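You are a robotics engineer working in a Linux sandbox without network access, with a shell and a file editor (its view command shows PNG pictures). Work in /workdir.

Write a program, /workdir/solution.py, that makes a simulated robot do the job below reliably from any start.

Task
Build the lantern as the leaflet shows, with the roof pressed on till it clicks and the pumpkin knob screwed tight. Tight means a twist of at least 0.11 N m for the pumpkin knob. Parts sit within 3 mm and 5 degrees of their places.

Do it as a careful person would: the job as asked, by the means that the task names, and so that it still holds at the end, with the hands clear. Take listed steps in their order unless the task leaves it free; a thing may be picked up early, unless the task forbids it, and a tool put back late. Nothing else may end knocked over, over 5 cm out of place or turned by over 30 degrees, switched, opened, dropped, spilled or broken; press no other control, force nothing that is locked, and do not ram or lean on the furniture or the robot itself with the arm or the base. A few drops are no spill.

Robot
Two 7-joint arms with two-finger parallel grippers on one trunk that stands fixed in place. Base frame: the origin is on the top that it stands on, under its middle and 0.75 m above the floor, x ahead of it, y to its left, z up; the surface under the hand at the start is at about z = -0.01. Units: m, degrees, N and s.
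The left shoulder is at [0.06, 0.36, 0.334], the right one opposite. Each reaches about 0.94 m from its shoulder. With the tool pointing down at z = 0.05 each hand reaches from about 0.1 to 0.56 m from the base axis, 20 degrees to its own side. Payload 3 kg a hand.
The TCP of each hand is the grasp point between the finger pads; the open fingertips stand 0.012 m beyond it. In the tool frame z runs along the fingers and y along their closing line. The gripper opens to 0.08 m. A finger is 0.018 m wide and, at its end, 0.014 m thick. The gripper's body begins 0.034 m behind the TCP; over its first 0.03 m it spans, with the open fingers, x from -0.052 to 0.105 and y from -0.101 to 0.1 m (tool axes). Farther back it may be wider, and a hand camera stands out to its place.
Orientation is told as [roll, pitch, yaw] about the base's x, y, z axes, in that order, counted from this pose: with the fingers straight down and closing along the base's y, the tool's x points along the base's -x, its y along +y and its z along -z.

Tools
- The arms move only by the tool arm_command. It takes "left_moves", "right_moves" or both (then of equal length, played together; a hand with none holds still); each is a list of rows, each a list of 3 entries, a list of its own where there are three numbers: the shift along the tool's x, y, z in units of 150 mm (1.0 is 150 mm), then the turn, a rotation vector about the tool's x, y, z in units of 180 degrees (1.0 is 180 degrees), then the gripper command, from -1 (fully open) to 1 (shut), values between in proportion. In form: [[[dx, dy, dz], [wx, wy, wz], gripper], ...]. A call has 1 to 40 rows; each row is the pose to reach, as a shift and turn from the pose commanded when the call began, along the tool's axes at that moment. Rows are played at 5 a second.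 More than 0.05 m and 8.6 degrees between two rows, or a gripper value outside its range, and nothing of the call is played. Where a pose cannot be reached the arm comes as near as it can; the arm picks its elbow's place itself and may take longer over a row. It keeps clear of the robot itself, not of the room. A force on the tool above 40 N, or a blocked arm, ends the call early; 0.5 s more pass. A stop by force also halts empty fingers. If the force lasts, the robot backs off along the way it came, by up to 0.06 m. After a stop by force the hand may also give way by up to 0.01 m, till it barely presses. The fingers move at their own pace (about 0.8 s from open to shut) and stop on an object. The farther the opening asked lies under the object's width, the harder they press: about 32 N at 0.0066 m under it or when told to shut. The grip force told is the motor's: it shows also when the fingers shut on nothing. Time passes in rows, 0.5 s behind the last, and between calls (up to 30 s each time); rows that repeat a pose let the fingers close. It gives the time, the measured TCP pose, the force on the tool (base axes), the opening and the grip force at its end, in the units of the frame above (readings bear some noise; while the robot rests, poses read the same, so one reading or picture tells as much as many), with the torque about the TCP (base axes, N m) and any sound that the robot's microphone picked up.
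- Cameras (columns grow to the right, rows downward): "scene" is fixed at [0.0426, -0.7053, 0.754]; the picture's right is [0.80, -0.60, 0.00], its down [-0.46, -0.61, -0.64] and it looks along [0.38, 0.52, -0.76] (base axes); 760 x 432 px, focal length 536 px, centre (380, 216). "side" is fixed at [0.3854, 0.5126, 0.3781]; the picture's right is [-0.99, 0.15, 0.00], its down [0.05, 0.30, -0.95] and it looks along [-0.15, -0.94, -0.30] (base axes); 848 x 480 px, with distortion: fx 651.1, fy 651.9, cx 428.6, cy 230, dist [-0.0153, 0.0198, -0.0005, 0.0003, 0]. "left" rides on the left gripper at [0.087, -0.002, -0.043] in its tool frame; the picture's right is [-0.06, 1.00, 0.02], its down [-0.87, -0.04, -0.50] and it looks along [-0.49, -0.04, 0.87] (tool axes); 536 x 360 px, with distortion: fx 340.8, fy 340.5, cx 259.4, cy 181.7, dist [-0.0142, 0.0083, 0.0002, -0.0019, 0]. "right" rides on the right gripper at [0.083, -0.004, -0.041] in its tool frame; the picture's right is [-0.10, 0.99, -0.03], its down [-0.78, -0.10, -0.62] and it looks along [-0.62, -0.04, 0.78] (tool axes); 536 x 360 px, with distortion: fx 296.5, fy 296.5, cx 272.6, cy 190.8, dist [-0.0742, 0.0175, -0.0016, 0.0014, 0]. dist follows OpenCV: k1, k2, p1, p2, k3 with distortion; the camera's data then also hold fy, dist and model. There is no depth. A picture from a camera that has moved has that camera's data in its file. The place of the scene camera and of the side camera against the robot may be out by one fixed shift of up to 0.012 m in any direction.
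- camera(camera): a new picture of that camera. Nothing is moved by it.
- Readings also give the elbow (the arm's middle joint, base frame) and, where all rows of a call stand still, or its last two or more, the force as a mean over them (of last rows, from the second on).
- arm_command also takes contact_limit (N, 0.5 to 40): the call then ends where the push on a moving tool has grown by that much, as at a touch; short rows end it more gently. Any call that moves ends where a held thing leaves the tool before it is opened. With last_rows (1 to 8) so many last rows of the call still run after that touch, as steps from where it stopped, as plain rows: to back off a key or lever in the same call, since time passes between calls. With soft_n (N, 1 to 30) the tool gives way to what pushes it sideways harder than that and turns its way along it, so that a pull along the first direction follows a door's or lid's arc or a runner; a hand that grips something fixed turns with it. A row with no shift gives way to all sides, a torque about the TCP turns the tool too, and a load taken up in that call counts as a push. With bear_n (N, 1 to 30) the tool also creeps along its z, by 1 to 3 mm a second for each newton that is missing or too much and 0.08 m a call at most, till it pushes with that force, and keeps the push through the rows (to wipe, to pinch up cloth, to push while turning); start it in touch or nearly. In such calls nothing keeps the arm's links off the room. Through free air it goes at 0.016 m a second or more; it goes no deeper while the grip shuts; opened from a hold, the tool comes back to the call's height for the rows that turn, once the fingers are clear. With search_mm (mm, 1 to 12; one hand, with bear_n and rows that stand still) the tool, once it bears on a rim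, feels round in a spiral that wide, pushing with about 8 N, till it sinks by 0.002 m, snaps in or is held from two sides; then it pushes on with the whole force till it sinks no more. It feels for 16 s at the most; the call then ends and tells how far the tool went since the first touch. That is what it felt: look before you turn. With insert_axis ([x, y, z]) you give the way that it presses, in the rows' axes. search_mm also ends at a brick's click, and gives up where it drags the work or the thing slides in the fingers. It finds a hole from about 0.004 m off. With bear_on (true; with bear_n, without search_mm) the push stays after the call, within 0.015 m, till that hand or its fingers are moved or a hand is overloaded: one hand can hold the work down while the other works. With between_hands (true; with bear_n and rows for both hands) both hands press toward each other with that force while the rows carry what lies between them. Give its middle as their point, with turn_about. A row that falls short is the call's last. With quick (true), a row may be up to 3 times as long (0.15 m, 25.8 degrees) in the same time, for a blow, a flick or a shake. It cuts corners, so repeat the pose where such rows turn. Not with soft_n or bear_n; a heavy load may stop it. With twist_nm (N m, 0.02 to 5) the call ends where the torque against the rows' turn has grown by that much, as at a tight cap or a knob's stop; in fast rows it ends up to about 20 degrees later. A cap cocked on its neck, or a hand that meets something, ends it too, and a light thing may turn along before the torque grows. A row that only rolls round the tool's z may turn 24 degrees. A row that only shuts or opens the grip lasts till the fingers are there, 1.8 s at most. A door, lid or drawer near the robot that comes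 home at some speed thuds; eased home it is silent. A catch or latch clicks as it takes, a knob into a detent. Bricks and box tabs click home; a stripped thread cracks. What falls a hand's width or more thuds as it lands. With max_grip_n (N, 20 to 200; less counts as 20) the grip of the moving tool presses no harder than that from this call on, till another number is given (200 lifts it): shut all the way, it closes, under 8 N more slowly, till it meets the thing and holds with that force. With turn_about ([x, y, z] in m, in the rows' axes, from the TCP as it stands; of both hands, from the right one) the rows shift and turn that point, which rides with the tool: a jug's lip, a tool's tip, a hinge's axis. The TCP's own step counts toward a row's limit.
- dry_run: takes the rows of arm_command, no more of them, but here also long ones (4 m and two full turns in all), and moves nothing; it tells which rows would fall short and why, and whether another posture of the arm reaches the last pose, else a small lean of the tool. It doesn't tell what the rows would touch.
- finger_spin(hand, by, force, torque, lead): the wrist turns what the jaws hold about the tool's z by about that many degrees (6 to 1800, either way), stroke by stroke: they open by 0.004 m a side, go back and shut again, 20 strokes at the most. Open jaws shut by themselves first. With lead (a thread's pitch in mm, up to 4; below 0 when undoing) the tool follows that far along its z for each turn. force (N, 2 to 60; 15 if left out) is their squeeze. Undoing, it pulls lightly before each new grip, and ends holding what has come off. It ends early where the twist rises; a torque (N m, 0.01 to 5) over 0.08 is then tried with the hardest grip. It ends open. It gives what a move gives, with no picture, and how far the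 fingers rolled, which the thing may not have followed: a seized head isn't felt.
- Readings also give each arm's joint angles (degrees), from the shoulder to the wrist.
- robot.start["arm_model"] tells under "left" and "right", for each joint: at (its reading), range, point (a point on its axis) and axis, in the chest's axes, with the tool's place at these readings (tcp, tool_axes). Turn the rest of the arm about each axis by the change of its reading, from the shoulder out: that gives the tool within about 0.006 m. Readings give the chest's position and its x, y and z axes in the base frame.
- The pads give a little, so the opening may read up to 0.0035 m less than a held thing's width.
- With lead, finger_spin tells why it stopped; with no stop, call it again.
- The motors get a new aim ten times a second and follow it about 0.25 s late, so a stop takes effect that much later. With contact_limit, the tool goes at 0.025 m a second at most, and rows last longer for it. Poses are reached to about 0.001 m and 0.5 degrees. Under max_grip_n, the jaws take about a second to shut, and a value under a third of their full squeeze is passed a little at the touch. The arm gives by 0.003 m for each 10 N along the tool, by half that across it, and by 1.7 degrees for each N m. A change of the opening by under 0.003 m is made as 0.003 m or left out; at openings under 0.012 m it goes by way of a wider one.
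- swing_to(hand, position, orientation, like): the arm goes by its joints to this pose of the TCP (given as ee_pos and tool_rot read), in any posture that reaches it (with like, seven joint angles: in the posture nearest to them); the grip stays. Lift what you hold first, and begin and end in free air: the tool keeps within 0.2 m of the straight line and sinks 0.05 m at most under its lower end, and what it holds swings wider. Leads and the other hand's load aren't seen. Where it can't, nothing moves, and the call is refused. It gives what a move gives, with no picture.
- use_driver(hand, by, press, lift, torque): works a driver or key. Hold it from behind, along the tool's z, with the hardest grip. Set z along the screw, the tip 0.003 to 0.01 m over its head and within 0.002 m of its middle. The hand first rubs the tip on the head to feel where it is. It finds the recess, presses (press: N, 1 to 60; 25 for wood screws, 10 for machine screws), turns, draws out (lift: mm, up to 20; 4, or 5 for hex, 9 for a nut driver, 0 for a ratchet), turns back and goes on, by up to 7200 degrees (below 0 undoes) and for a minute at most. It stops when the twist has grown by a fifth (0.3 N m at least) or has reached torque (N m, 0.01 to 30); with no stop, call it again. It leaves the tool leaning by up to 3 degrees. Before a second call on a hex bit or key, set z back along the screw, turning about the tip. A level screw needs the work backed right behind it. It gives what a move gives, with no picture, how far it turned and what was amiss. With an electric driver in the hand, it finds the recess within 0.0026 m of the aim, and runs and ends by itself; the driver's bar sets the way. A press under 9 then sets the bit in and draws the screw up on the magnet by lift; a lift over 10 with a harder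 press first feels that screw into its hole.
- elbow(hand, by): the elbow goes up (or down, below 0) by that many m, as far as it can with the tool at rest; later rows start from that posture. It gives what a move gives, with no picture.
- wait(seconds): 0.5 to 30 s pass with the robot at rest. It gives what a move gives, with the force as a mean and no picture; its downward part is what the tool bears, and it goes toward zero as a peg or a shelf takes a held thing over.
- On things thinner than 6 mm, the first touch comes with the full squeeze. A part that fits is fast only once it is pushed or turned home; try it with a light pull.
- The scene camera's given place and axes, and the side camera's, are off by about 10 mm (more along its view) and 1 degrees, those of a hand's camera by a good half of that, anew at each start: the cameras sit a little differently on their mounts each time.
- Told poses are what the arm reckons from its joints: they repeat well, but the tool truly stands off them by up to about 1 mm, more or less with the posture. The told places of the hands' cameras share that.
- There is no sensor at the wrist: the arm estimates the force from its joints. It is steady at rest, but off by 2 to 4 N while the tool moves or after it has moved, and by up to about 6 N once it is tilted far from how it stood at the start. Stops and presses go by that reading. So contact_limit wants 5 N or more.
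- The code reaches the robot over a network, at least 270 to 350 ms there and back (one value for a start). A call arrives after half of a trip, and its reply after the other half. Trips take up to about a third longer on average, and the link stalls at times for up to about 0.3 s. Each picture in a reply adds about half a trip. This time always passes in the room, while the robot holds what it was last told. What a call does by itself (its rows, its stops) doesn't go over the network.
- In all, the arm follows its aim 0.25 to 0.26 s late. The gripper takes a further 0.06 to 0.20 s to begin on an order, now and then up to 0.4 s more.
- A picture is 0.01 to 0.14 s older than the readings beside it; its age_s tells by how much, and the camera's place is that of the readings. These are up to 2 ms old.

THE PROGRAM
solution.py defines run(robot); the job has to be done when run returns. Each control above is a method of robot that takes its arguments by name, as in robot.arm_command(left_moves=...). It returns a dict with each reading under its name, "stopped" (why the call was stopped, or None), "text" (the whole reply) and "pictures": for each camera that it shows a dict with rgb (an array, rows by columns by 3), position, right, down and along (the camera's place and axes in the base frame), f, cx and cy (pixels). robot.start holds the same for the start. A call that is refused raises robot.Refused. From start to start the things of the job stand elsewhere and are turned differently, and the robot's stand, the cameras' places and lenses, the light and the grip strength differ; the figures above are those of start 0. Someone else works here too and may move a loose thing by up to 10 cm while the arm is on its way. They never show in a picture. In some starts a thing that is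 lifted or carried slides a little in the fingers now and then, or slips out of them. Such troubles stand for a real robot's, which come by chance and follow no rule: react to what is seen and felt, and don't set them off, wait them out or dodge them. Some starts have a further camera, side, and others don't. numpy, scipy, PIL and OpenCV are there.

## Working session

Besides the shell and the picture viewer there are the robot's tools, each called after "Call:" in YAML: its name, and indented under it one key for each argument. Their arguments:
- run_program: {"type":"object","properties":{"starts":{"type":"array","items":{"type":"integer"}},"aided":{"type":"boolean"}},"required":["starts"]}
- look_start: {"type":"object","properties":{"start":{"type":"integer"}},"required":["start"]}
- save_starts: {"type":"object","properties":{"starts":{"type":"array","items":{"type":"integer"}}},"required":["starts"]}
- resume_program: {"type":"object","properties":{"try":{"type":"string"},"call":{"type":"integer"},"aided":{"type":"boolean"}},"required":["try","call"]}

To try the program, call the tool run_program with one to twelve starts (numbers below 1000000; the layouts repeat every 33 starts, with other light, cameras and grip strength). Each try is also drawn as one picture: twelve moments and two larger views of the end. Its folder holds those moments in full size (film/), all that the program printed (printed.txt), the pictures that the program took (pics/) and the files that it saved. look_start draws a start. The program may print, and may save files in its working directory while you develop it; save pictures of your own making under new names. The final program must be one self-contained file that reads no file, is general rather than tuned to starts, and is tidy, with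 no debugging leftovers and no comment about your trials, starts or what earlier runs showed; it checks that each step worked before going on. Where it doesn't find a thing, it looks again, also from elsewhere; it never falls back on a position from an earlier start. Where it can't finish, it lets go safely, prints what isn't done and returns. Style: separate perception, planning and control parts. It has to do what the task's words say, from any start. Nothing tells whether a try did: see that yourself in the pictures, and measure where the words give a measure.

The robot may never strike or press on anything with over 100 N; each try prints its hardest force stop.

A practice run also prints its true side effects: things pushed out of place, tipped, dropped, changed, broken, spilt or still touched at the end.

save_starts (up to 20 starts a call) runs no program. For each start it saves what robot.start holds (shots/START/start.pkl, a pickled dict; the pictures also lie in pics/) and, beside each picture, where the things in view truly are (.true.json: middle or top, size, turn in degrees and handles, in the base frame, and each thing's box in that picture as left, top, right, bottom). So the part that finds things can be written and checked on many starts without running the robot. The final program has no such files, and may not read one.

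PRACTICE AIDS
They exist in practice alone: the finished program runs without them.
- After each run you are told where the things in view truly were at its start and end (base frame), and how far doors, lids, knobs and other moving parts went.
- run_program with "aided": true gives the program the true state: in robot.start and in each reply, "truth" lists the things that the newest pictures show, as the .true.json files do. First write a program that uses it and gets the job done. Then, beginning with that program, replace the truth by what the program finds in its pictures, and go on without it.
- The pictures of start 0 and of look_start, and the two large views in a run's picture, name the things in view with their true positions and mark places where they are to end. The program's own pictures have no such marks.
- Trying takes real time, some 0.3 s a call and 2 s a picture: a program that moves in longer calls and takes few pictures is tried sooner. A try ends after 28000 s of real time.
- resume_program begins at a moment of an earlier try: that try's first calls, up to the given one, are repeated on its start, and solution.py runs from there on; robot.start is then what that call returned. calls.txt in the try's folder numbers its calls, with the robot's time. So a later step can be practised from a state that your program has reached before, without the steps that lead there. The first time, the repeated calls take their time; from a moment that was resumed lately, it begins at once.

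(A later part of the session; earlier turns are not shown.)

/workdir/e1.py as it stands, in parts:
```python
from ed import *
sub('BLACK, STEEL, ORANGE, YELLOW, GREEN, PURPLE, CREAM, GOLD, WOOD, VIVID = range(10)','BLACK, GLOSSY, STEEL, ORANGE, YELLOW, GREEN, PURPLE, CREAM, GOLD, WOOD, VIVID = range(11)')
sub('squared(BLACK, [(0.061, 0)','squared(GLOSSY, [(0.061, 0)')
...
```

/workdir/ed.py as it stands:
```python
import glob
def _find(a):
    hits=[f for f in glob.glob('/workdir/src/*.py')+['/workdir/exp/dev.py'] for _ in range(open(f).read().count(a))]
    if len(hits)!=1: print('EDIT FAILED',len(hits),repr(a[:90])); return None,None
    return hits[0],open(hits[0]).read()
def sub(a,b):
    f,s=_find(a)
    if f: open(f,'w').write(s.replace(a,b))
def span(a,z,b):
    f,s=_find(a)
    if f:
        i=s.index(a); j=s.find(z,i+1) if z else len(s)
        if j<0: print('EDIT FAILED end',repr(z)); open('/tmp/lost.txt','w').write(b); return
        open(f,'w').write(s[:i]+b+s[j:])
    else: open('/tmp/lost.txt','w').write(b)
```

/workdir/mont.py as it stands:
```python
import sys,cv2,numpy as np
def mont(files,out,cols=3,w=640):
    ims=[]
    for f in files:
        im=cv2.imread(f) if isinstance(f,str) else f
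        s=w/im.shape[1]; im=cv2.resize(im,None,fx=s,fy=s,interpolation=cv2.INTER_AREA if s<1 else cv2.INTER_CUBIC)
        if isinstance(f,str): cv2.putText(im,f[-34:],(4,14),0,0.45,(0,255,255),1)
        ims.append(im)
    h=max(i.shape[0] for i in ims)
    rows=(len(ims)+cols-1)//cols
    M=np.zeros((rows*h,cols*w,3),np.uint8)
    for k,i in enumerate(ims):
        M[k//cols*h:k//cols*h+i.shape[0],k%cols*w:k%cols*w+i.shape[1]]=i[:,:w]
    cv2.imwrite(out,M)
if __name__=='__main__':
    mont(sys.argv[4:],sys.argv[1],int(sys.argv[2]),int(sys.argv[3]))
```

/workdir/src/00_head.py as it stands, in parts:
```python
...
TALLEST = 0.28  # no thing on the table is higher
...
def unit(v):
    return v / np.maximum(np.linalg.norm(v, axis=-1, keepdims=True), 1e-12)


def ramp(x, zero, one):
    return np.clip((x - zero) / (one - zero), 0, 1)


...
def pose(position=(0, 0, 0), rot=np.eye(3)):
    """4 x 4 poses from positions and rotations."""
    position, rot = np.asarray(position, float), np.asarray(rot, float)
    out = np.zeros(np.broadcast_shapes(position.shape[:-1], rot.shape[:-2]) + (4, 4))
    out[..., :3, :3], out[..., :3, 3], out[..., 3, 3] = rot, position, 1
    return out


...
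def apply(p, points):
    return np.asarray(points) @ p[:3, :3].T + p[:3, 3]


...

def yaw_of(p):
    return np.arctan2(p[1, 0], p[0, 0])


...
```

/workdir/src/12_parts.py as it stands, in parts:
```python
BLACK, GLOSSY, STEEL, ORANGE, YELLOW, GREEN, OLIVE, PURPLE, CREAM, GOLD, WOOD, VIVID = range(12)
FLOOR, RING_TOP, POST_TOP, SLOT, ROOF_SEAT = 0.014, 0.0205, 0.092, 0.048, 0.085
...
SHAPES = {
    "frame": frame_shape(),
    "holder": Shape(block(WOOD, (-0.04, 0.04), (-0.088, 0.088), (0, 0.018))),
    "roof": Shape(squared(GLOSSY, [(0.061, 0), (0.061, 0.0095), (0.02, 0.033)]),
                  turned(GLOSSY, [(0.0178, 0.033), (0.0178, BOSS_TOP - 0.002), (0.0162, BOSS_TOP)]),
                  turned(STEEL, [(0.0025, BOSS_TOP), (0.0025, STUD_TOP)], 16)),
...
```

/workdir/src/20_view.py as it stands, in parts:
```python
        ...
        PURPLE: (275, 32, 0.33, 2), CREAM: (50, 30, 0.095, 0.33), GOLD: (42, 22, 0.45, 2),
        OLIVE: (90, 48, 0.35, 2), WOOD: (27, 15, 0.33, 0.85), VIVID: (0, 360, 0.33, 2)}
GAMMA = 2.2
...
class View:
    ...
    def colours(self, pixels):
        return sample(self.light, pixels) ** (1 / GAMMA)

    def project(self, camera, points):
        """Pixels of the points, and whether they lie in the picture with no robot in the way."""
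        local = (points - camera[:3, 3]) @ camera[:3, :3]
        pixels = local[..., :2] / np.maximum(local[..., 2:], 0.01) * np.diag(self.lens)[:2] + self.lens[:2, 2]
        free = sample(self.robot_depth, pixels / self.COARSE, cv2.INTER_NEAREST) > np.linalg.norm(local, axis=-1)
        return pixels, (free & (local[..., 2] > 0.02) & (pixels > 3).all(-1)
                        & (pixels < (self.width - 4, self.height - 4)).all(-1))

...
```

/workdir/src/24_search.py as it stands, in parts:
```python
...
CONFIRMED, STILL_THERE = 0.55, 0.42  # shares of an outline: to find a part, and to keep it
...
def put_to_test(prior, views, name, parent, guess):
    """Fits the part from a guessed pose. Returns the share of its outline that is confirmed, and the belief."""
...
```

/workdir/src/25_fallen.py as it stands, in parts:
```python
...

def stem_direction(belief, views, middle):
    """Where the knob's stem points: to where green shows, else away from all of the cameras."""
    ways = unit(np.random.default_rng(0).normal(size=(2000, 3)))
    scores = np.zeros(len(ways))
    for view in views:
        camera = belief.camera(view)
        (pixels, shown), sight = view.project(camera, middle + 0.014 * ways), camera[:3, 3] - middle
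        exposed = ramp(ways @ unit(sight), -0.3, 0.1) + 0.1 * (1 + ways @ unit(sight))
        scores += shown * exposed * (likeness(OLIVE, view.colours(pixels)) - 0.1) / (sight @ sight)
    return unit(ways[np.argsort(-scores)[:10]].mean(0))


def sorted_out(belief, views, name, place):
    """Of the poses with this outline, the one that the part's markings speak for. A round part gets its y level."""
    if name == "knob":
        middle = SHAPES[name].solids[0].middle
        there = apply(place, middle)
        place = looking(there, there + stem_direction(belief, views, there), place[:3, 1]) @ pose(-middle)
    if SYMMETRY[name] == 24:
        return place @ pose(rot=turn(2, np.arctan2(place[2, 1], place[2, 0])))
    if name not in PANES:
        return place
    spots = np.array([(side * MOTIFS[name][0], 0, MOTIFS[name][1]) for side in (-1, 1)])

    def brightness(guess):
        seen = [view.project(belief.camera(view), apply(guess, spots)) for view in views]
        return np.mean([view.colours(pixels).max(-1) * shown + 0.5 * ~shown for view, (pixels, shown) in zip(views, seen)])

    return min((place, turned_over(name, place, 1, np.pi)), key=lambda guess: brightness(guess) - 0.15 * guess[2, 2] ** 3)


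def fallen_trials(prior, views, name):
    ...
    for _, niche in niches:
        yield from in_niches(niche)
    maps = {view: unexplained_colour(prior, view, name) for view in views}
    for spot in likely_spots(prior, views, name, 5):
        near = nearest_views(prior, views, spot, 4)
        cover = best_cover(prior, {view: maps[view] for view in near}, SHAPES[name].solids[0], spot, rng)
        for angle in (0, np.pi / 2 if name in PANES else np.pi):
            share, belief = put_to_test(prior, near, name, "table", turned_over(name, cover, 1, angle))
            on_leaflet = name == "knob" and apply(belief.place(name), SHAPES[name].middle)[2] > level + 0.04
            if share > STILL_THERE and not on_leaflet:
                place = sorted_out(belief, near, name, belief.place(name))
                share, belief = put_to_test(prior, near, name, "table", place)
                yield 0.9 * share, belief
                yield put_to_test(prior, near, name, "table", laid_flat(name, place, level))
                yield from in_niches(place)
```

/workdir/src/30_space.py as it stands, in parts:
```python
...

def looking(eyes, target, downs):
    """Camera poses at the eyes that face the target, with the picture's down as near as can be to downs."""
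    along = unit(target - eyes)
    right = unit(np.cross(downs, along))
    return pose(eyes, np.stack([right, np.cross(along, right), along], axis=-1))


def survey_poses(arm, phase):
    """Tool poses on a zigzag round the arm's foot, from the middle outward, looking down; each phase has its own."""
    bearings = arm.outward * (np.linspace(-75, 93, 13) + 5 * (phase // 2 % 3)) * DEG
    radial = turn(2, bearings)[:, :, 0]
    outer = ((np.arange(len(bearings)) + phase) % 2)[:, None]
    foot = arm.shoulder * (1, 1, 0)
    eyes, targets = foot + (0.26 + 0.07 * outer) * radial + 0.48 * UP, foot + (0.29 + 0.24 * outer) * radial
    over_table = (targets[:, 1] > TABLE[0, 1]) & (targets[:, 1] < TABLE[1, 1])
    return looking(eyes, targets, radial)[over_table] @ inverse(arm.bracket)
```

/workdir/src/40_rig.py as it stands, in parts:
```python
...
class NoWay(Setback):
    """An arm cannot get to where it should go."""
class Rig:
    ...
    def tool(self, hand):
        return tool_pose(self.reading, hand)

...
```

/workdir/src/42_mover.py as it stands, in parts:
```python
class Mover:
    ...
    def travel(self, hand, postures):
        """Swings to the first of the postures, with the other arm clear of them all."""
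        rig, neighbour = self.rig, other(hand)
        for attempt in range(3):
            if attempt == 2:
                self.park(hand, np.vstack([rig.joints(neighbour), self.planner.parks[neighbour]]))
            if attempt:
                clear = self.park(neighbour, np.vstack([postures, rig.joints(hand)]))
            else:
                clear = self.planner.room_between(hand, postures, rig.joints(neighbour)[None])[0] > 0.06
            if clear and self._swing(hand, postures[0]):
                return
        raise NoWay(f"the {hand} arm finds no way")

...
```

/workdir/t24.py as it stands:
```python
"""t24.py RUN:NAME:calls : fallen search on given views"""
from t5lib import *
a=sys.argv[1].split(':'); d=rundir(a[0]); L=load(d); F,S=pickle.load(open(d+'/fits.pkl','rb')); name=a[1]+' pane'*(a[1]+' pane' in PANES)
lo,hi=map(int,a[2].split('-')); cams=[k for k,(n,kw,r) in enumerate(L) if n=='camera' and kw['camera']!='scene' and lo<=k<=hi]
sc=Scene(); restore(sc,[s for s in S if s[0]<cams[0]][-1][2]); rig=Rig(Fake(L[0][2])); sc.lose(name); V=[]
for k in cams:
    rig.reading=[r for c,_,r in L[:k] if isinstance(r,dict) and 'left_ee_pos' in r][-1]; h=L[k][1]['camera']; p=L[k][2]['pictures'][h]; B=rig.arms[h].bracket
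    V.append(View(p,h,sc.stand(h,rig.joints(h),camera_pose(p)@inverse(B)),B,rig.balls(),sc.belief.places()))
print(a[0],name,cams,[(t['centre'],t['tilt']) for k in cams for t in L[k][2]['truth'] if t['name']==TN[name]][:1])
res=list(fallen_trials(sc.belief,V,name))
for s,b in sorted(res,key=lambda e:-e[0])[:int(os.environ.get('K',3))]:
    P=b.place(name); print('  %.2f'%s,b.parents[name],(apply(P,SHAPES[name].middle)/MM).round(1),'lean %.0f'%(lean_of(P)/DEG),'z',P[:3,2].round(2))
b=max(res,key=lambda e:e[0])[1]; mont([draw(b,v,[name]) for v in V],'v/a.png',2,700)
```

```bash
cd /workdir && cat > /tmp/e.py <<'E'
from ed import *
span('def stem_direction','def sorted_out','''def stem_direction(belief, views, middle):
    """Where the knob's stem points: to where it is greener than any blend of orange and grey, else out of sight."""
    ways = unit(np.random.default_rng(0).normal(size=(2000, 3)))
    scores = np.zeros(len(ways))
    for view in views:
        camera = belief.camera(view)
        (pixels, shown), sight = view.project(camera, middle + 0.014 * ways), camera[:3, 3] - middle
        rgb, facing = view.colours(pixels), ways @ unit(sight)
        green = ramp(unit(rgb) @ unit(np.cross((1, 1, 1), np.median(rgb, axis=0))), 0.025, 0.12)
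        scores += shown * (ramp(facing, -0.3, 0.1) + 0.1 * (1 + facing)) * (green - 0.1) / (sight @ sight)
    return unit(ways[np.argsort(-scores)[:10]].mean(0))


''')
sub('GREEN, OLIVE, PURPLE, CREAM, GOLD, WOOD, VIVID = range(12)','GREEN, PURPLE, CREAM, GOLD, WOOD, VIVID = range(11)')
sub('OLIVE: (90, 48, 0.35, 2), ','')
span('def looking(eyes','def survey_poses','')
sub('def yaw_of(p):','''def looking(eyes, target, downs):
    """Poses at the eyes with z toward the target and y as near as can be to downs."""
    along = unit(target - eyes)
    right = unit(np.cross(downs, along))
    return pose(eyes, np.stack([right, np.cross(along, right), along], axis=-1))


def yaw_of(p):''')
sub('''            on_leaflet = name == "knob" and apply(belief.place(name), SHAPES[name].middle)[2] > level + 0.04
            if share > STILL_THERE and not on_leaflet:
                place = sorted_out(belief, near, name, belief.place(name))
                share, belief = put_to_test(prior, near, name, "table", place)
                yield 0.9 * share, belief
''','''            foot = apply(belief.place(name), SHAPES[name].skin)[:, 2].min() - level
            if share > STILL_THERE and -0.008 < foot < (0.025 if name == "knob" else TALLEST):
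                place = sorted_out(belief, near, name, belief.place(name))
                share, belief = put_to_test(prior, near, name, "table", place)
                yield 0.9 * share, belief
''')
E
PYTHONPATH=. python3 /tmp/e.py; ./mk exp/dev.py; cat lib.py | head -30; K=2 ./par t24.py 36_6:knob:499-507 36_6:knob:552-558 36_20:knob:538-545 36_20:knob:570-578 36_6:knob:560-566 36_20:knob:600-610 36_16:knob:505-511
```

```text
import os; os.environ['OMP_NUM_THREADS']='1'; os.environ['OPENBLAS_NUM_THREADS']='1'
import glob,pickle,sys,time
for f in sorted(glob.glob('/workdir/src/*.py')): exec(compile(open(f).read(),f,'exec'))
from mont import mont
from lay import truth
np.set_printoptions(suppress=True,linewidth=220,precision=4)
def load(run):
    L=pickle.load(open(glob.glob(f'/workdir/runs/{int(run):03d}_*')[0]+'/log.pkl','rb'))
    for n,k,r in L:
        if isinstance(r,dict):
            for p in (r.get('pictures') or {}).values():
                if p['rgb'].ndim==1: p['rgb']=cv2.imdecode(p['rgb'],1)
    return L
def startno(run): return int(glob.glob(f'/workdir/runs/{int(run):03d}_*')[0].split('start')[1])
def load(run):
    d=run if '/' in str(run) else sorted(glob.glob(f'/workdir/runs/*{run}'))[-1]
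    L=pickle.load(open(d+'/log.pkl','rb'))
    for n,k,r in L:
        if isinstance(r,dict):
            for p in (r.get('pictures') or {}).values():
                if p['rgb'].ndim==1: p['rgb']=cv2.imdecode(p['rgb'],1)
    return L
TN={'frame':'lantern frame','roof':'lantern roof','candle':'battery candle','knob':'pumpkin knob','holder':'pane holder',**{k:k for k in PANES}}
class Fake:
    def __init__(s,st): s.start=st
def views_of(L,limit=99):
    rig=Rig(Fake(L[0][2])); sc=Scene(); V=[]; T={}
    for n,k,r in L[1:]:
        if not isinstance(r,dict): continue
        if 'left_ee_pos' in r: rig.reading=r
36_6 knob [502, 507] [([0.185, -0.407, 0.006], 0)]
  0.89 table [ 185.  -407.9    6.5] lean 0 z [ 0. -0.  1.]
  0.87 table [ 185.3 -407.8    6.5] lean 0 z [-0. -0.  1.]
36_6 knob [554, 558] [([0.319, -0.152, 0.006], 0)]
  0.86 table [ 318.8 -152.2    6.6] lean 0 z [-0.  0.  1.]
  0.86 table [ 318.9 -152.2    6.6] lean 0 z [-0.  0.  1.]
36_20 knob [541, 545] [([0.035, -0.516, 0.014], 0)]
  0.88 table [  34.1 -515.7   14. ] lean 0 z [-0.  0.  1.]
  0.86 table [  34.1 -515.7   14. ] lean 0 z [-0.  0.  1.]
36_20 knob [574, 578] [([0.033, -0.517, 0.014], 0)]
  0.89 table [  33.  -516.7   14. ] lean 0 z [ 0. -0.  1.]
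  0.88 table [  32.9 -516.8   14. ] lean 0 z [-0.  0.  1.]
36_6 knob [562, 566] [([0.319, -0.152, 0.006], 0)]
  0.91 table [ 318.3 -151.7    6.7] lean 0 z [-0. -0.  1.]
  0.91 table [ 318.2 -151.7    6.7] lean 0 z [ 0. -0.  1.]
36_20 knob [604, 608] [([-0.008, -0.56, 0.014], 0)]
  0.89 table [  -8.1 -559.8   13.9] lean 0 z [ 0. -0.  1.]
  0.88 table [  -8.1 -560.    13.9] lean 0 z [-0.  0.  1.]
36_16 knob [508, 511] [([0.177, -0.43, 0.008], 0)]
  0.90 table [ 176.5 -429.4    8.4] lean 0 z [-0.  0.  1.]
  0.90 table [ 176.5 -429.4    8.4] lean 0 z [-0.  0.  1.]
```

```bash
cd /workdir && cat src/31_grasps.py src/32_planner.py
```

```text
# height: of the grip on the part; lift: of the part over its seat when it arrives; entry: how deep it goes in.
Handling = namedtuple("Handling", "height lift entry")
HANDLING = {"candle": Handling(0.046, 0.11, RING_TOP - FLOOR),
            "roof": Handling(0.047, 0.05, POST_TOP - ROOF_SEAT),
            "knob": Handling(0.013, 0.045, STUD_TOP - BOSS_TOP),
            **dict.fromkeys(PANES, Handling(0.065, 0.11, POST_TOP - FLOOR))}
APPROACH, RETREAT, NEAR, HOP, HOVER = 0.085, 0.045, 0.03, 0.015, 0.005
STROKE, LEAD = np.linspace(60, -60, 7) * DEG, MM / (2 * np.pi)  # the knob's turn for each grip, and its thread
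FINGERTIPS = np.array([0.009, 0.01, 0.012])  # a corner of the shut fingers, in the tool's frame

# Ways to hold a part where it has that width, plainest first: for each cost, a row of tool poses in the part's frame.
Grips = namedtuple("Grips", "width costs tools")


def opening_for(width):
    return float(np.clip(width + 0.013, 0.026, 0.08)) if width else 0.0


def backed(tool, distance):
    return tool @ pose(-distance * UP)


def both_ways(*values):
    return np.unique(np.outer(values, (-1, 1)))


def mixes(*choices):
    """One array for each set of choices; together they run through all combinations."""
    return np.array(list(itertools.product(*choices))).T


def spins(count):
    return pose(rot=turn(2, np.arange(count) * 2 * np.pi / count))


def holds_at(x, z, tilt, roll, back):
    """Tool poses that point at (x, 0, z) from above, tilted, rolled and drawn back; in millimetres and degrees."""
    return (pose(np.column_stack([x, 0 * x, z]) * MM, turn(0, roll * DEG) @ turn(1, tilt * DEG))
            @ pose(np.outer(back, MM * UP), TOOL_DOWN))


def grasps(name):
    """The grips with which a part can be set down."""
    if name in PANES:
        tilts, rolls, shifts, backs = (0, 10, 20, 30, 45), (0,), (0, 15, 28), (0, 6)
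    elif name == "knob":
        tilts, rolls, shifts, backs = (0, 10, 18, 24, 28, 36, 44, 52), (0, 8), (0, 4), (3.5, 8)
    elif name == "candle":
        tilts, rolls, shifts, backs = (0, 15, 25, 35, 45, 60), (0,), (0, 4), (0, 7)
    else:
        tilts, rolls, shifts, backs = (0, 10, 20), (0,), (0,), (0, 2.5)
    x, z, tilt, roll, back = mixes(both_ways(*shifts), [HANDLING[name].height / MM],
                                   both_ways(*tilts), both_ways(*rolls), backs)
    costs = 0.3 * (tilt != 0) + (tilt / 40) ** 2 + abs(roll) / 15 + np.sqrt(abs(x) / 30) + (back - backs[0]) / 8
    holds = holds_at(x, z, tilt, roll, back)[np.argsort(costs), None]
    return Grips(WIDTHS[name], np.sort(costs), spins(2 if name in PANES else 24) @ holds)


def plain_grasp(name):
    return grasps(name).tools[0, 0]


def makeshift_grasps(name):
    """Further sets of grips, for a part that lies badly or goes from hand to hand.

    The first set comes from all sides. A pane has a second, by its edges, for when it lies flat.
    """
    def grips(width, xs, zs, tilts=range(0, 360, 15), rolls=(0,), backs=(0,)):
        holds = holds_at(*mixes(xs, zs, tilts, rolls, backs))
        holds = holds[between(carried(holds, Arm.HAND), SHAPES[name].balls) > -0.004]
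        return Grips(width, np.full(len(holds), 3.0), holds[:, None] @ spins(2))

    if name in PANES:
        return [grips(WIDTHS[name], both_ways(0, 32), (12, 38.5, 65)),
                grips(PANE_TOP, both_ways(0, 16, 30), (38.5,), (0,), both_ways(90), (10.7,))]
    return [] if name == "roof" else [grips(WIDTHS[name], (0,), (13,) if name == "knob" else (10, 27), backs=(3.5,))]


def sliding_grips(name, place, way):
    """Slanted grips that are only good for sliding a part that way over the table.

    The candle is taken by its top. On the knob or a lying pane the shut fingertips are set, from just above.
    """
    if name == "candle":
        x, z, tilt, roll, back = mixes(both_ways(4), (49,), range(-60, 61, 10), both_ways(0, 10, 20), (6,))
        width, tools = 0.041, spins(72) @ holds_at(x, z, tilt, roll, back)[:, None]
    else:
        spot = 0.011 * UP - 0.007 * way
        if name in PANES:
            spot = 0.002 * UP + 0.026 * unit(way - (way @ place[:3, 1]) * place[:3, 1])
        tilt, roll = mixes(range(-50, 51, 10), both_ways(0, 14, 21, 28, 35))
        hands = spins(72) @ pose(rot=turn(0, roll * DEG) @ turn(1, tilt * DEG) @ TOOL_DOWN)[:, None]
        hover = pose(apply(place, SHAPES[name].solids[0].middle) + spot + HOVER * UP)
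        width, tools = 0.0, inverse(place) @ hover @ hands @ pose(np.sign(hands[..., 2, :3].round(3)) * FINGERTIPS)
    costs = (tilt / 35) ** 2 + abs(roll) / 20
    return Grips(width, np.sort(costs), tools[np.argsort(costs)])


# A hand holds the named part with the grasp and brings it to the place; the postures start with a hover.
Move = namedtuple("Move", "cost hand name width grasp place postures")
HOPELESS = 20  # the cost of a move for which there is no way


def cheapest(moves):
    return min(filter(None, moves), key=lambda move: move.cost, default=None)


def price(move, most=np.inf):
    return most if move is None else min(move.cost, most)


def batches(costs, size):
    """Slices of growing length through rising costs, each with its least cost."""
    start, most = 0, 16 * size
    while start < len(costs):
        yield costs[start], slice(start, start + size)
        start, size = start + size, min(2 * size, most)


def best_move(name, grips, place, judge):
    """The cheapest move with one of the grips, or None. The judge gives costs and postures for a hand and holds."""
    best = None
    for (least, batch), hand in itertools.product(batches(grips.costs, 1), HANDS):
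        if least > price(best):
            break
        costs, postures = judge(hand, grips.tools[batch])
        costs += grips.costs[batch, None]
        k = np.unravel_index(costs.argmin(), costs.shape)
        if costs[k] < price(best):
            best = Move(costs[k], hand, name, grips.width, grips.tools[batch][k], place, postures[k])
    return best


class Planner:
    """Chooses hands, grasps, postures and points of view."""

    def __init__(self, arms, scene):
        self.arms, self.scene = arms, scene
        self.refused = {hand: [] for hand in HANDS}
        shapes = np.array([(0, -25, 0, -115, 0, 95, 0), (0, -10, 0, -50, 0, 80, 0)]) * DEG
        self.parks = {hand: np.array([shape + np.eye(7)[0] * arm.outward * bearing * DEG
                                      for shape in shapes for bearing in (0, 25, 50, 75, 100)])
                      for hand, arm in arms.items()}

    def space(self, hand, opening, other_q=None, without=()):
        """The room for one arm and its load; with no posture given, the other arm is expected to make way."""
        arm, neighbour, scene = self.arms[hand], self.arms[other(hand)], self.scene
        fixed, held = [POLE, neighbour.foot], scene.held(hand)
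        if other_q is not None:
            fixed.append(neighbour.balls(other_q).reshape(-1, 4) + (0, 0, 0, 0.01))
        load = carried(inverse(scene.grasp(held)), SHAPES[held].balls) if held and held not in without else []
        plates = [arm.plate, neighbour.plate] if scene.caution else []
        points = np.vstack([scene.obstacles([held, *without]), POLE_FOOT.skin, *plates])
        return Space(arm, opening, load, points, scene.level() if scene.mapped else TALLEST,
                     np.vstack(fixed), np.vstack([arm.keep_out, neighbour.keep_out]))

    def room_between(self, hand, postures, other_postures):
        """The gap between a run of postures of the hand's arm and each of the other arm's postures."""
        balls = self.arms[hand].balls(postures)
        return np.stack([between(balls, rest).min(-1) for rest in self.arms[other(hand)].balls(other_postures)], -1)

    def resting_postures(self, hand, q, other_postures):
        """The postures in which the arm is out of the other's way, best first."""
        parks = self.parks[hand]
        costs = (3 * crowding(self.room_between(other(hand), other_postures, parks), 0.02, 0.15)
                 + 0.3 * np.linalg.norm(parks - q, axis=1))
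        return parks[np.argsort(costs)[:np.isfinite(costs).sum()]]

    def _reach(self, hand, space, track, roll=0.0):
        tracks = np.stack(track, -3)
        flat = tracks.reshape((-1,) + tracks.shape[-3:])
        costs, postures = space.reach(flat, roll)
        live = np.isfinite(costs)
        costs[live] += crowding(self.room_between(hand, postures[live], self.parks[other(hand)]).max(-1), 0.025, 0.07)
        for tool in self.refused[hand]:
            costs += 8 * ramp(np.linalg.norm((flat[:, -1] - tool) * (1, 1, 1, 15), axis=(1, 2)), 0.5, 0)
        return costs.reshape(tracks.shape[:-3]), postures.reshape(tracks.shape[:-2] + (7,))

    def _picks(self, hand, space, name, source, holds):
        tools = source @ holds
        costs, postures = self._reach(hand, space, [backed(tools, APPROACH), backed(tools, NEAR),
                                                    shifted(tools, HOP * UP), tools])
        live = np.isfinite(costs) & (tools[..., 2, 2] > -0.999) & (name not in PANES)
        for distance in (NEAR, APPROACH):
            swept = carried(shifted(source, HOP * UP - distance * tools[live, :3, 2]), SHAPES[name].balls)
            costs[live] += crowding(space.gaps(swept).min(-1), -0.003, 0.005)
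        return costs, postures

    def _placings(self, hand, space, name, tools, final):
        screwed = final and name == "knob"
        track = [shifted(tools, share * HANDLING[name].lift * UP) for share in (1, 0.4, 0)]
        costs, postures = self._reach(hand, space, track, screwed * (STROKE[0] + 10 * DEG))
        if final and name in ("roof", "knob"):
            square = (tools[..., 2, 2] < -np.cos(7 * DEG))
            costs += np.where(square, 0, np.inf if screwed else 4)
        if screwed:
            costs += crowding(space.hand_room(tools[..., None, :, :] @ pose(rot=turn(2, STROKE))).min(-1), 0.003, 0.025)
        return costs, postures

    def _arrivals(self, hand, space, name, goal, holds, final=True):
        """The cost of setting the part down with each of the holds, turned in the best of the ways that look alike."""
        costs = self._placings(hand, space, name, goal @ holds, final)[0]
        return np.tile(costs.reshape(len(costs), SYMMETRY[name], -1).min(1), SYMMETRY[name])

    def transfer(self, name, source, goal, final=True, grips=None):
        """The best way to take the part at the source and set it down at the goal; either may be left out."""
        grips = grips or grasps(name)
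        spaces = {hand: self.space(hand, opening_for(grips.width), without=[name]) for hand in HANDS}
        if name == "knob" and final and goal is not None:
            grips = Grips(grips.width, grips.costs[:1], grips.tools[:1])

        def judge(hand, holds):
            costs, postures = np.zeros(holds.shape[:2]), np.zeros(holds.shape[:2])
            if source is not None:
                costs, postures = self._picks(hand, spaces[hand], name, source, holds)
            live = np.isfinite(costs).any(1)
            if goal is not None and live.any():
                costs[live] += self._arrivals(hand, spaces[hand], name, goal, holds[live], final)
            return costs, postures

        return best_move(name, grips, goal, judge)

    def retrieve(self, name):
        """The best way to get the part into a hand at all."""
        best = None
        for grips in (grasps(name), *makeshift_grasps(name)):
            if grips.costs[0] < price(best):
                best = cheapest([best, self.transfer(name, self.scene.place(name), None, grips=grips)])
        return best

    def set_down(self, hand, name, width, grasp, place, final):
        """The best way for the hand to have the part at the place with that grasp, or None."""
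        goals = place @ spins(SYMMETRY[name])
        costs, postures = self._placings(hand, self.space(hand, width + 0.01, without=[name]), name, goals @ grasp, final)
        k = costs.argmin()
        return Move(costs[k], hand, name, width, grasp, goals[k], postures[k]) if costs[k] < np.inf else None

    def floor_plan(self, without):
        """All that stands on the table but for one thing, as seen from above."""
        feet = [arm.shoulder + 0.08 * spins(48)[:, :3, 0] for arm in self.arms.values()]
        return cKDTree(np.vstack([self.scene.obstacles([without]), POLE_FOOT.skin, *feet])[:, :2])

    def free_spots(self, name, count=8):
        """Places where the part could stand clear of everything and is easy to reach."""
        spots = table_grid([(0.1, -0.75), (0.46, 0.3)], 0.01, self.scene.level()).reshape(-1, 3)
        room = self.floor_plan(name).query(spots[:, :2])[0] - np.linalg.norm(SHAPES[name].skin[:, :2], axis=1).max()
        reaches = np.array([np.linalg.norm((spots - arm.shoulder)[:, :2], axis=1) for arm in self.arms.values()])
        cost = crowding(room, 0.01, 0.07) + crowding(reaches.min(0), 0.2, 0.34) + ramp(reaches.max(0), 0.68, 0.79)
        chosen = []
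        while len(chosen) < count and np.isfinite(cost).any():
            chosen.append(spots[cost.argmin()])
            cost[np.linalg.norm(spots - chosen[-1], axis=1) < 0.07] = np.inf
        return [pose(spot) for spot in chosen]

    def relay(self, name):
        """The best way to bring the part to a free spot from which it can be fitted."""
        source, seat = self.scene.place(name), self.scene.seat(name)
        best, pick = None, price(self.transfer(name, source, None))
        onward = [(price(self.transfer(name, spot, seat)), spot) for spot in self.free_spots(name) if pick < np.inf]
        for cost, spot in sorted(onward, key=lambda entry: entry[0]):
            if cost + pick + 1 < price(best):
                move = self.transfer(name, source, spot, False)
                if cost + price(move) < price(best):
                    best = move._replace(cost=cost + move.cost)
        return best

    def _meeting(self, name, holds):
        """Moves that bring the hands to the part in the air, each hand with its (width, grasp); or None."""
        wrists = [backed(holds[hand][1], 0.2)[:3, 3] for hand in HANDS]
        across, sideways = unit(wrists[0] - wrists[1]), np.array([0, 1.0, 0])
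        x, y, z, swivel, spin = mixes((0.28, 0.4), both_ways(0, 0.12), (0.22, 0.36), both_ways(0, 30), range(0, 360, 30))
        facing = rot_exp(np.pi * unit(across + sideways + 1e-6))
        places = (pose(np.column_stack([x, y, z]), turn(2, swivel * DEG) @ turn(1, spin * DEG) @ facing)
                  @ pose(-SHAPES[name].middle))
        costs, postures = 2 * z, {hand: np.zeros((len(z), 2, 7)) for hand in HANDS}
        for hand, (width, grasp) in holds.items():
            live = np.isfinite(costs)
            track = [backed(places[live] @ grasp, distance) for distance in (APPROACH, 0)]
            extra, postures[hand][live] = self._reach(hand, self.space(hand, 0.08, without=[name]), track)
            costs[live] += extra
        for k in np.argsort(costs)[:np.isfinite(costs).sum()]:
            left, right = (self.arms[hand].balls(postures[hand][k]) for hand in HANDS)
            if min(between(a[:, :Arm.LINK_BALLS], b.reshape(-1, 4)).min() for a, b in ((left, right), (right, left))) > 0.04:
                return [Move(costs[k], hand, name, *holds[hand], places[k], postures[hand][k]) for hand in holds]
        return None

    def handover(self, giver, name):
        """Moves of the giver and the taker that leave the part in a grasp for its seat, or else with its top free."""
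        scene, taker, options = self.scene, other(giver), []
        held, opening = scene.grasp(name), opening_for(WIDTHS[name])
        giving = np.vstack([carried(backed(held, distance), self.arms[giver].gripper(opening_for(scene.held_width)))
                            for distance in (0, NEAR)])
        for last, grips in zip((True, False), (grasps(name), *makeshift_grasps(name))):
            rooms = [between(carried(backed(grips.tools, distance), self.arms[taker].gripper(opening)), giving)
                     for distance in (0, NEAR, APPROACH)]
            costs = grips.costs[:, None] + 3 * crowding(np.min(rooms, axis=0), 0.008, 0.03)
            live = np.isfinite(costs).any(1)
            if last and live.any():
                space = self.space(taker, opening, without=[name])
                costs[live] += self._arrivals(taker, space, name, scene.seat(name), grips.tools[live])
            elif not last:
                costs += 3 - grips.tools[..., 2, 2]
            options += [(costs[k], grips.tools[k]) for k in zip(*np.nonzero(costs < np.inf))]
        meetings = (self._meeting(name, {giver: (scene.held_width, held), taker: (WIDTHS[name], grasp)})
                    for _, grasp in sorted(options, key=lambda option: option[0])[:10])
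        return next(filter(None, meetings), None)

    def trouble(self, name):
        """How hard it is to get the part to its seat. A pane cannot be set down on the way, only handed over."""
        seat = self.scene.seat(name)
        direct = price(self.transfer(name, self.scene.place(name), seat)) if name in PANES else np.inf
        if direct < 8:
            return direct
        return min(direct, price(self.retrieve(name), HOPELESS) + 6 * (name in PANES)
                   + 2 * price(self.transfer(name, None, seat), HOPELESS))

    def _drag(self, carrier, handle, shift):
        """The best way to shift a thing, by itself or by a part that stands in it."""
        source = self.scene.place(handle)
        grips = sliding_grips(handle, source, unit(shift)) if handle == carrier else grasps(handle)
        spaces = {(hand, part): self.space(hand, opening_for(grips.width), without=[part])
                  for hand in HANDS for part in {carrier, handle}}

        def judge(hand, holds):
            tools = source @ holds
            track = [backed(tools, APPROACH), backed(shifted(tools, shift + HOP * UP), RETREAT),
                     shifted(tools, shift), shifted(tools, shift / 2), tools]
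            costs, postures = self._reach(hand, spaces[hand, carrier], track)
            return costs + crowding(spaces[hand, handle].hand_room(tools), 0.002, 0.025), postures

        return best_move(handle, grips, shifted(source, shift), judge)

    def _shifts(self, carrier, length):
        """Shifts that keep a thing clear of the others. The holder goes only lengthwise and stays near its place."""
        place = self.scene.belief.place(carrier)
        homeward = (self.scene.homes[carrier] - place[:3, 3]) * (1, 1, 0)
        if carrier == "holder":
            shifts = np.outer(both_ways(0.6, 1) * length, place[:3, 1])
            shifts = shifts[np.linalg.norm(shifts - homeward, axis=1) < 0.043]
        else:
            shifts = homeward * (carrier == "frame") + length * spins(8 if carrier == "frame" else 16)[:, :3, 0]
        plan, skin = self.floor_plan(carrier), apply(place, SHAPES[carrier].balls[:, :3])
        tracks = skin + np.linspace(0, 1, 4)[:, None, None] * shifts[:, None, None]
        close = ramp(plan.query(tracks[..., :2])[0], 0.012, 0)
        return shifts[np.all([(x <= x[:, :1] + 0.1).all(1) for x in (close.max(2), close.sum(2))], axis=0)]

    def _eased(self, name, carrier, shift):
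        """The trouble with the part after that shift of the carrier."""
        belief = self.scene.belief
        start, belief.poses[carrier] = belief.poses[carrier], shifted(belief.poses[carrier], shift)
        trouble, belief.poses[carrier] = self.trouble(name), start
        return trouble

    def shove(self, name):
        """A short drag of the part itself, the holder or the frame that makes the part much easier to fit, or None."""
        belief, now = self.scene.belief, self.trouble(name)
        pane, stuck = name in PANES, now >= HOPELESS
        lies = belief.parents[name] == "table" and (abs(belief.place(name)[2, 1]) > 0.8 if pane else name != "roof")
        stages = ([[(name, 0.04), (name, 0.06)], [(name, 0.1)]] * bool(lies and (stuck or now > 12 and not pane))
                  + [[("holder", 0.04), ("frame", 0.036)]] * bool(now > (5 if pane else 9))
                  + [[("frame", 0.07)], [("frame", 0.11)]] * bool(stuck))
        handles = {"holder": belief.children("holder"), name: [name],
                   "frame": ["roof"] if "roof" in belief.children("frame") else belief.children("frame")}
        for stage in stages:
            options = [(self._eased(name, carrier, shift), carrier, shift) for carrier, length in stage
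                       if handles[carrier] for shift in self._shifts(carrier, length)]
            for trouble, carrier, shift in sorted(options, key=lambda option: option[0]):
                if trouble < now - (8 if stuck else 2):
                    move = cheapest(self._drag(carrier, handle, shift) for handle in handles[carrier])
                    if price(move) < now - 1:
                        return move
        return None

    def viewpoints(self, hand, q, other_postures, targets, distance, wish):
        """Postures from which the hand's camera sees the target points, best first.

        The wish gives a cost to each direction from the targets to the camera.
        """
        arm, middle = self.arms[hand], targets.mean(0)
        space = self.space(hand, 0.08, other_postures)
        bearing, rise, far = mixes(range(0, 360, 20), (14, 27, 42, 58, 75), (1, 1.3, 1.75))
        outward = (turn(2, bearing * DEG) @ turn(1, -rise * DEG))[:, :, 0]
        eyes = middle + distance * far[:, None] * outward
        rays = targets[:, None] + np.linspace(0.05, 0.9, 16)[:, None] * (eyes[:, None] - targets)[:, :, None]
        rays = np.pad(rays, ((0, 0),) * 3 + ((0, 1),))
        neighbour = self.arms[other(hand)]
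        bodies = np.vstack([neighbour.foot, neighbour.balls(other_postures[-1], neighbour.hand)])
        hidden = (between(rays, bodies) < 0.003) | (space.gaps(rays[:, :, 7:]).min(-1) < 0.007)
        merits = np.repeat(wish(outward) + 5 * hidden.mean(1) + 1.5 * (far - 1), 6)
        tools = (looking(eyes, middle, -UP)[:, None] @ spins(6) @ inverse(arm.bracket)).reshape(-1, 4, 4)
        merits += crowding(space.hand_room(tools), 0.02, space.PLENTY)
        order, found = np.argsort(merits)[:np.isfinite(merits).sum()], []
        for least, batch in batches(merits[order], 40):
            if sum(cost < least + 1 for cost, _ in found) >= 4:
                break
            costs, postures = space.reach(tools[order[batch], None])
            costs += merits[order[batch]] + 0.12 * np.linalg.norm(postures[:, 0] - q, axis=1)
            costs += crowding(space.arm_room(postures[:, 0]), 0.025, space.PLENTY)
            found += [entry for entry in zip(costs, postures[:, 0]) if entry[0] < np.inf]
        return [posture for _, posture in sorted(found, key=lambda entry: entry[0])[:6]]
```

```bash
cd /workdir && cat > /tmp/e.py <<'E'
from ed import *
sub('''        raise NoWay(f"the {hand} arm finds no way")''','''        self.planner.refused[hand] += list(rig.arms[hand].tool(postures[[0, -1]]))
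        raise NoWay(f"the {hand} arm finds no way")''')
E
PYTHONPATH=. python3 /tmp/e.py; ./mk exp/dev.py; cp -r src old/src_037
```

```text
(no output)
```

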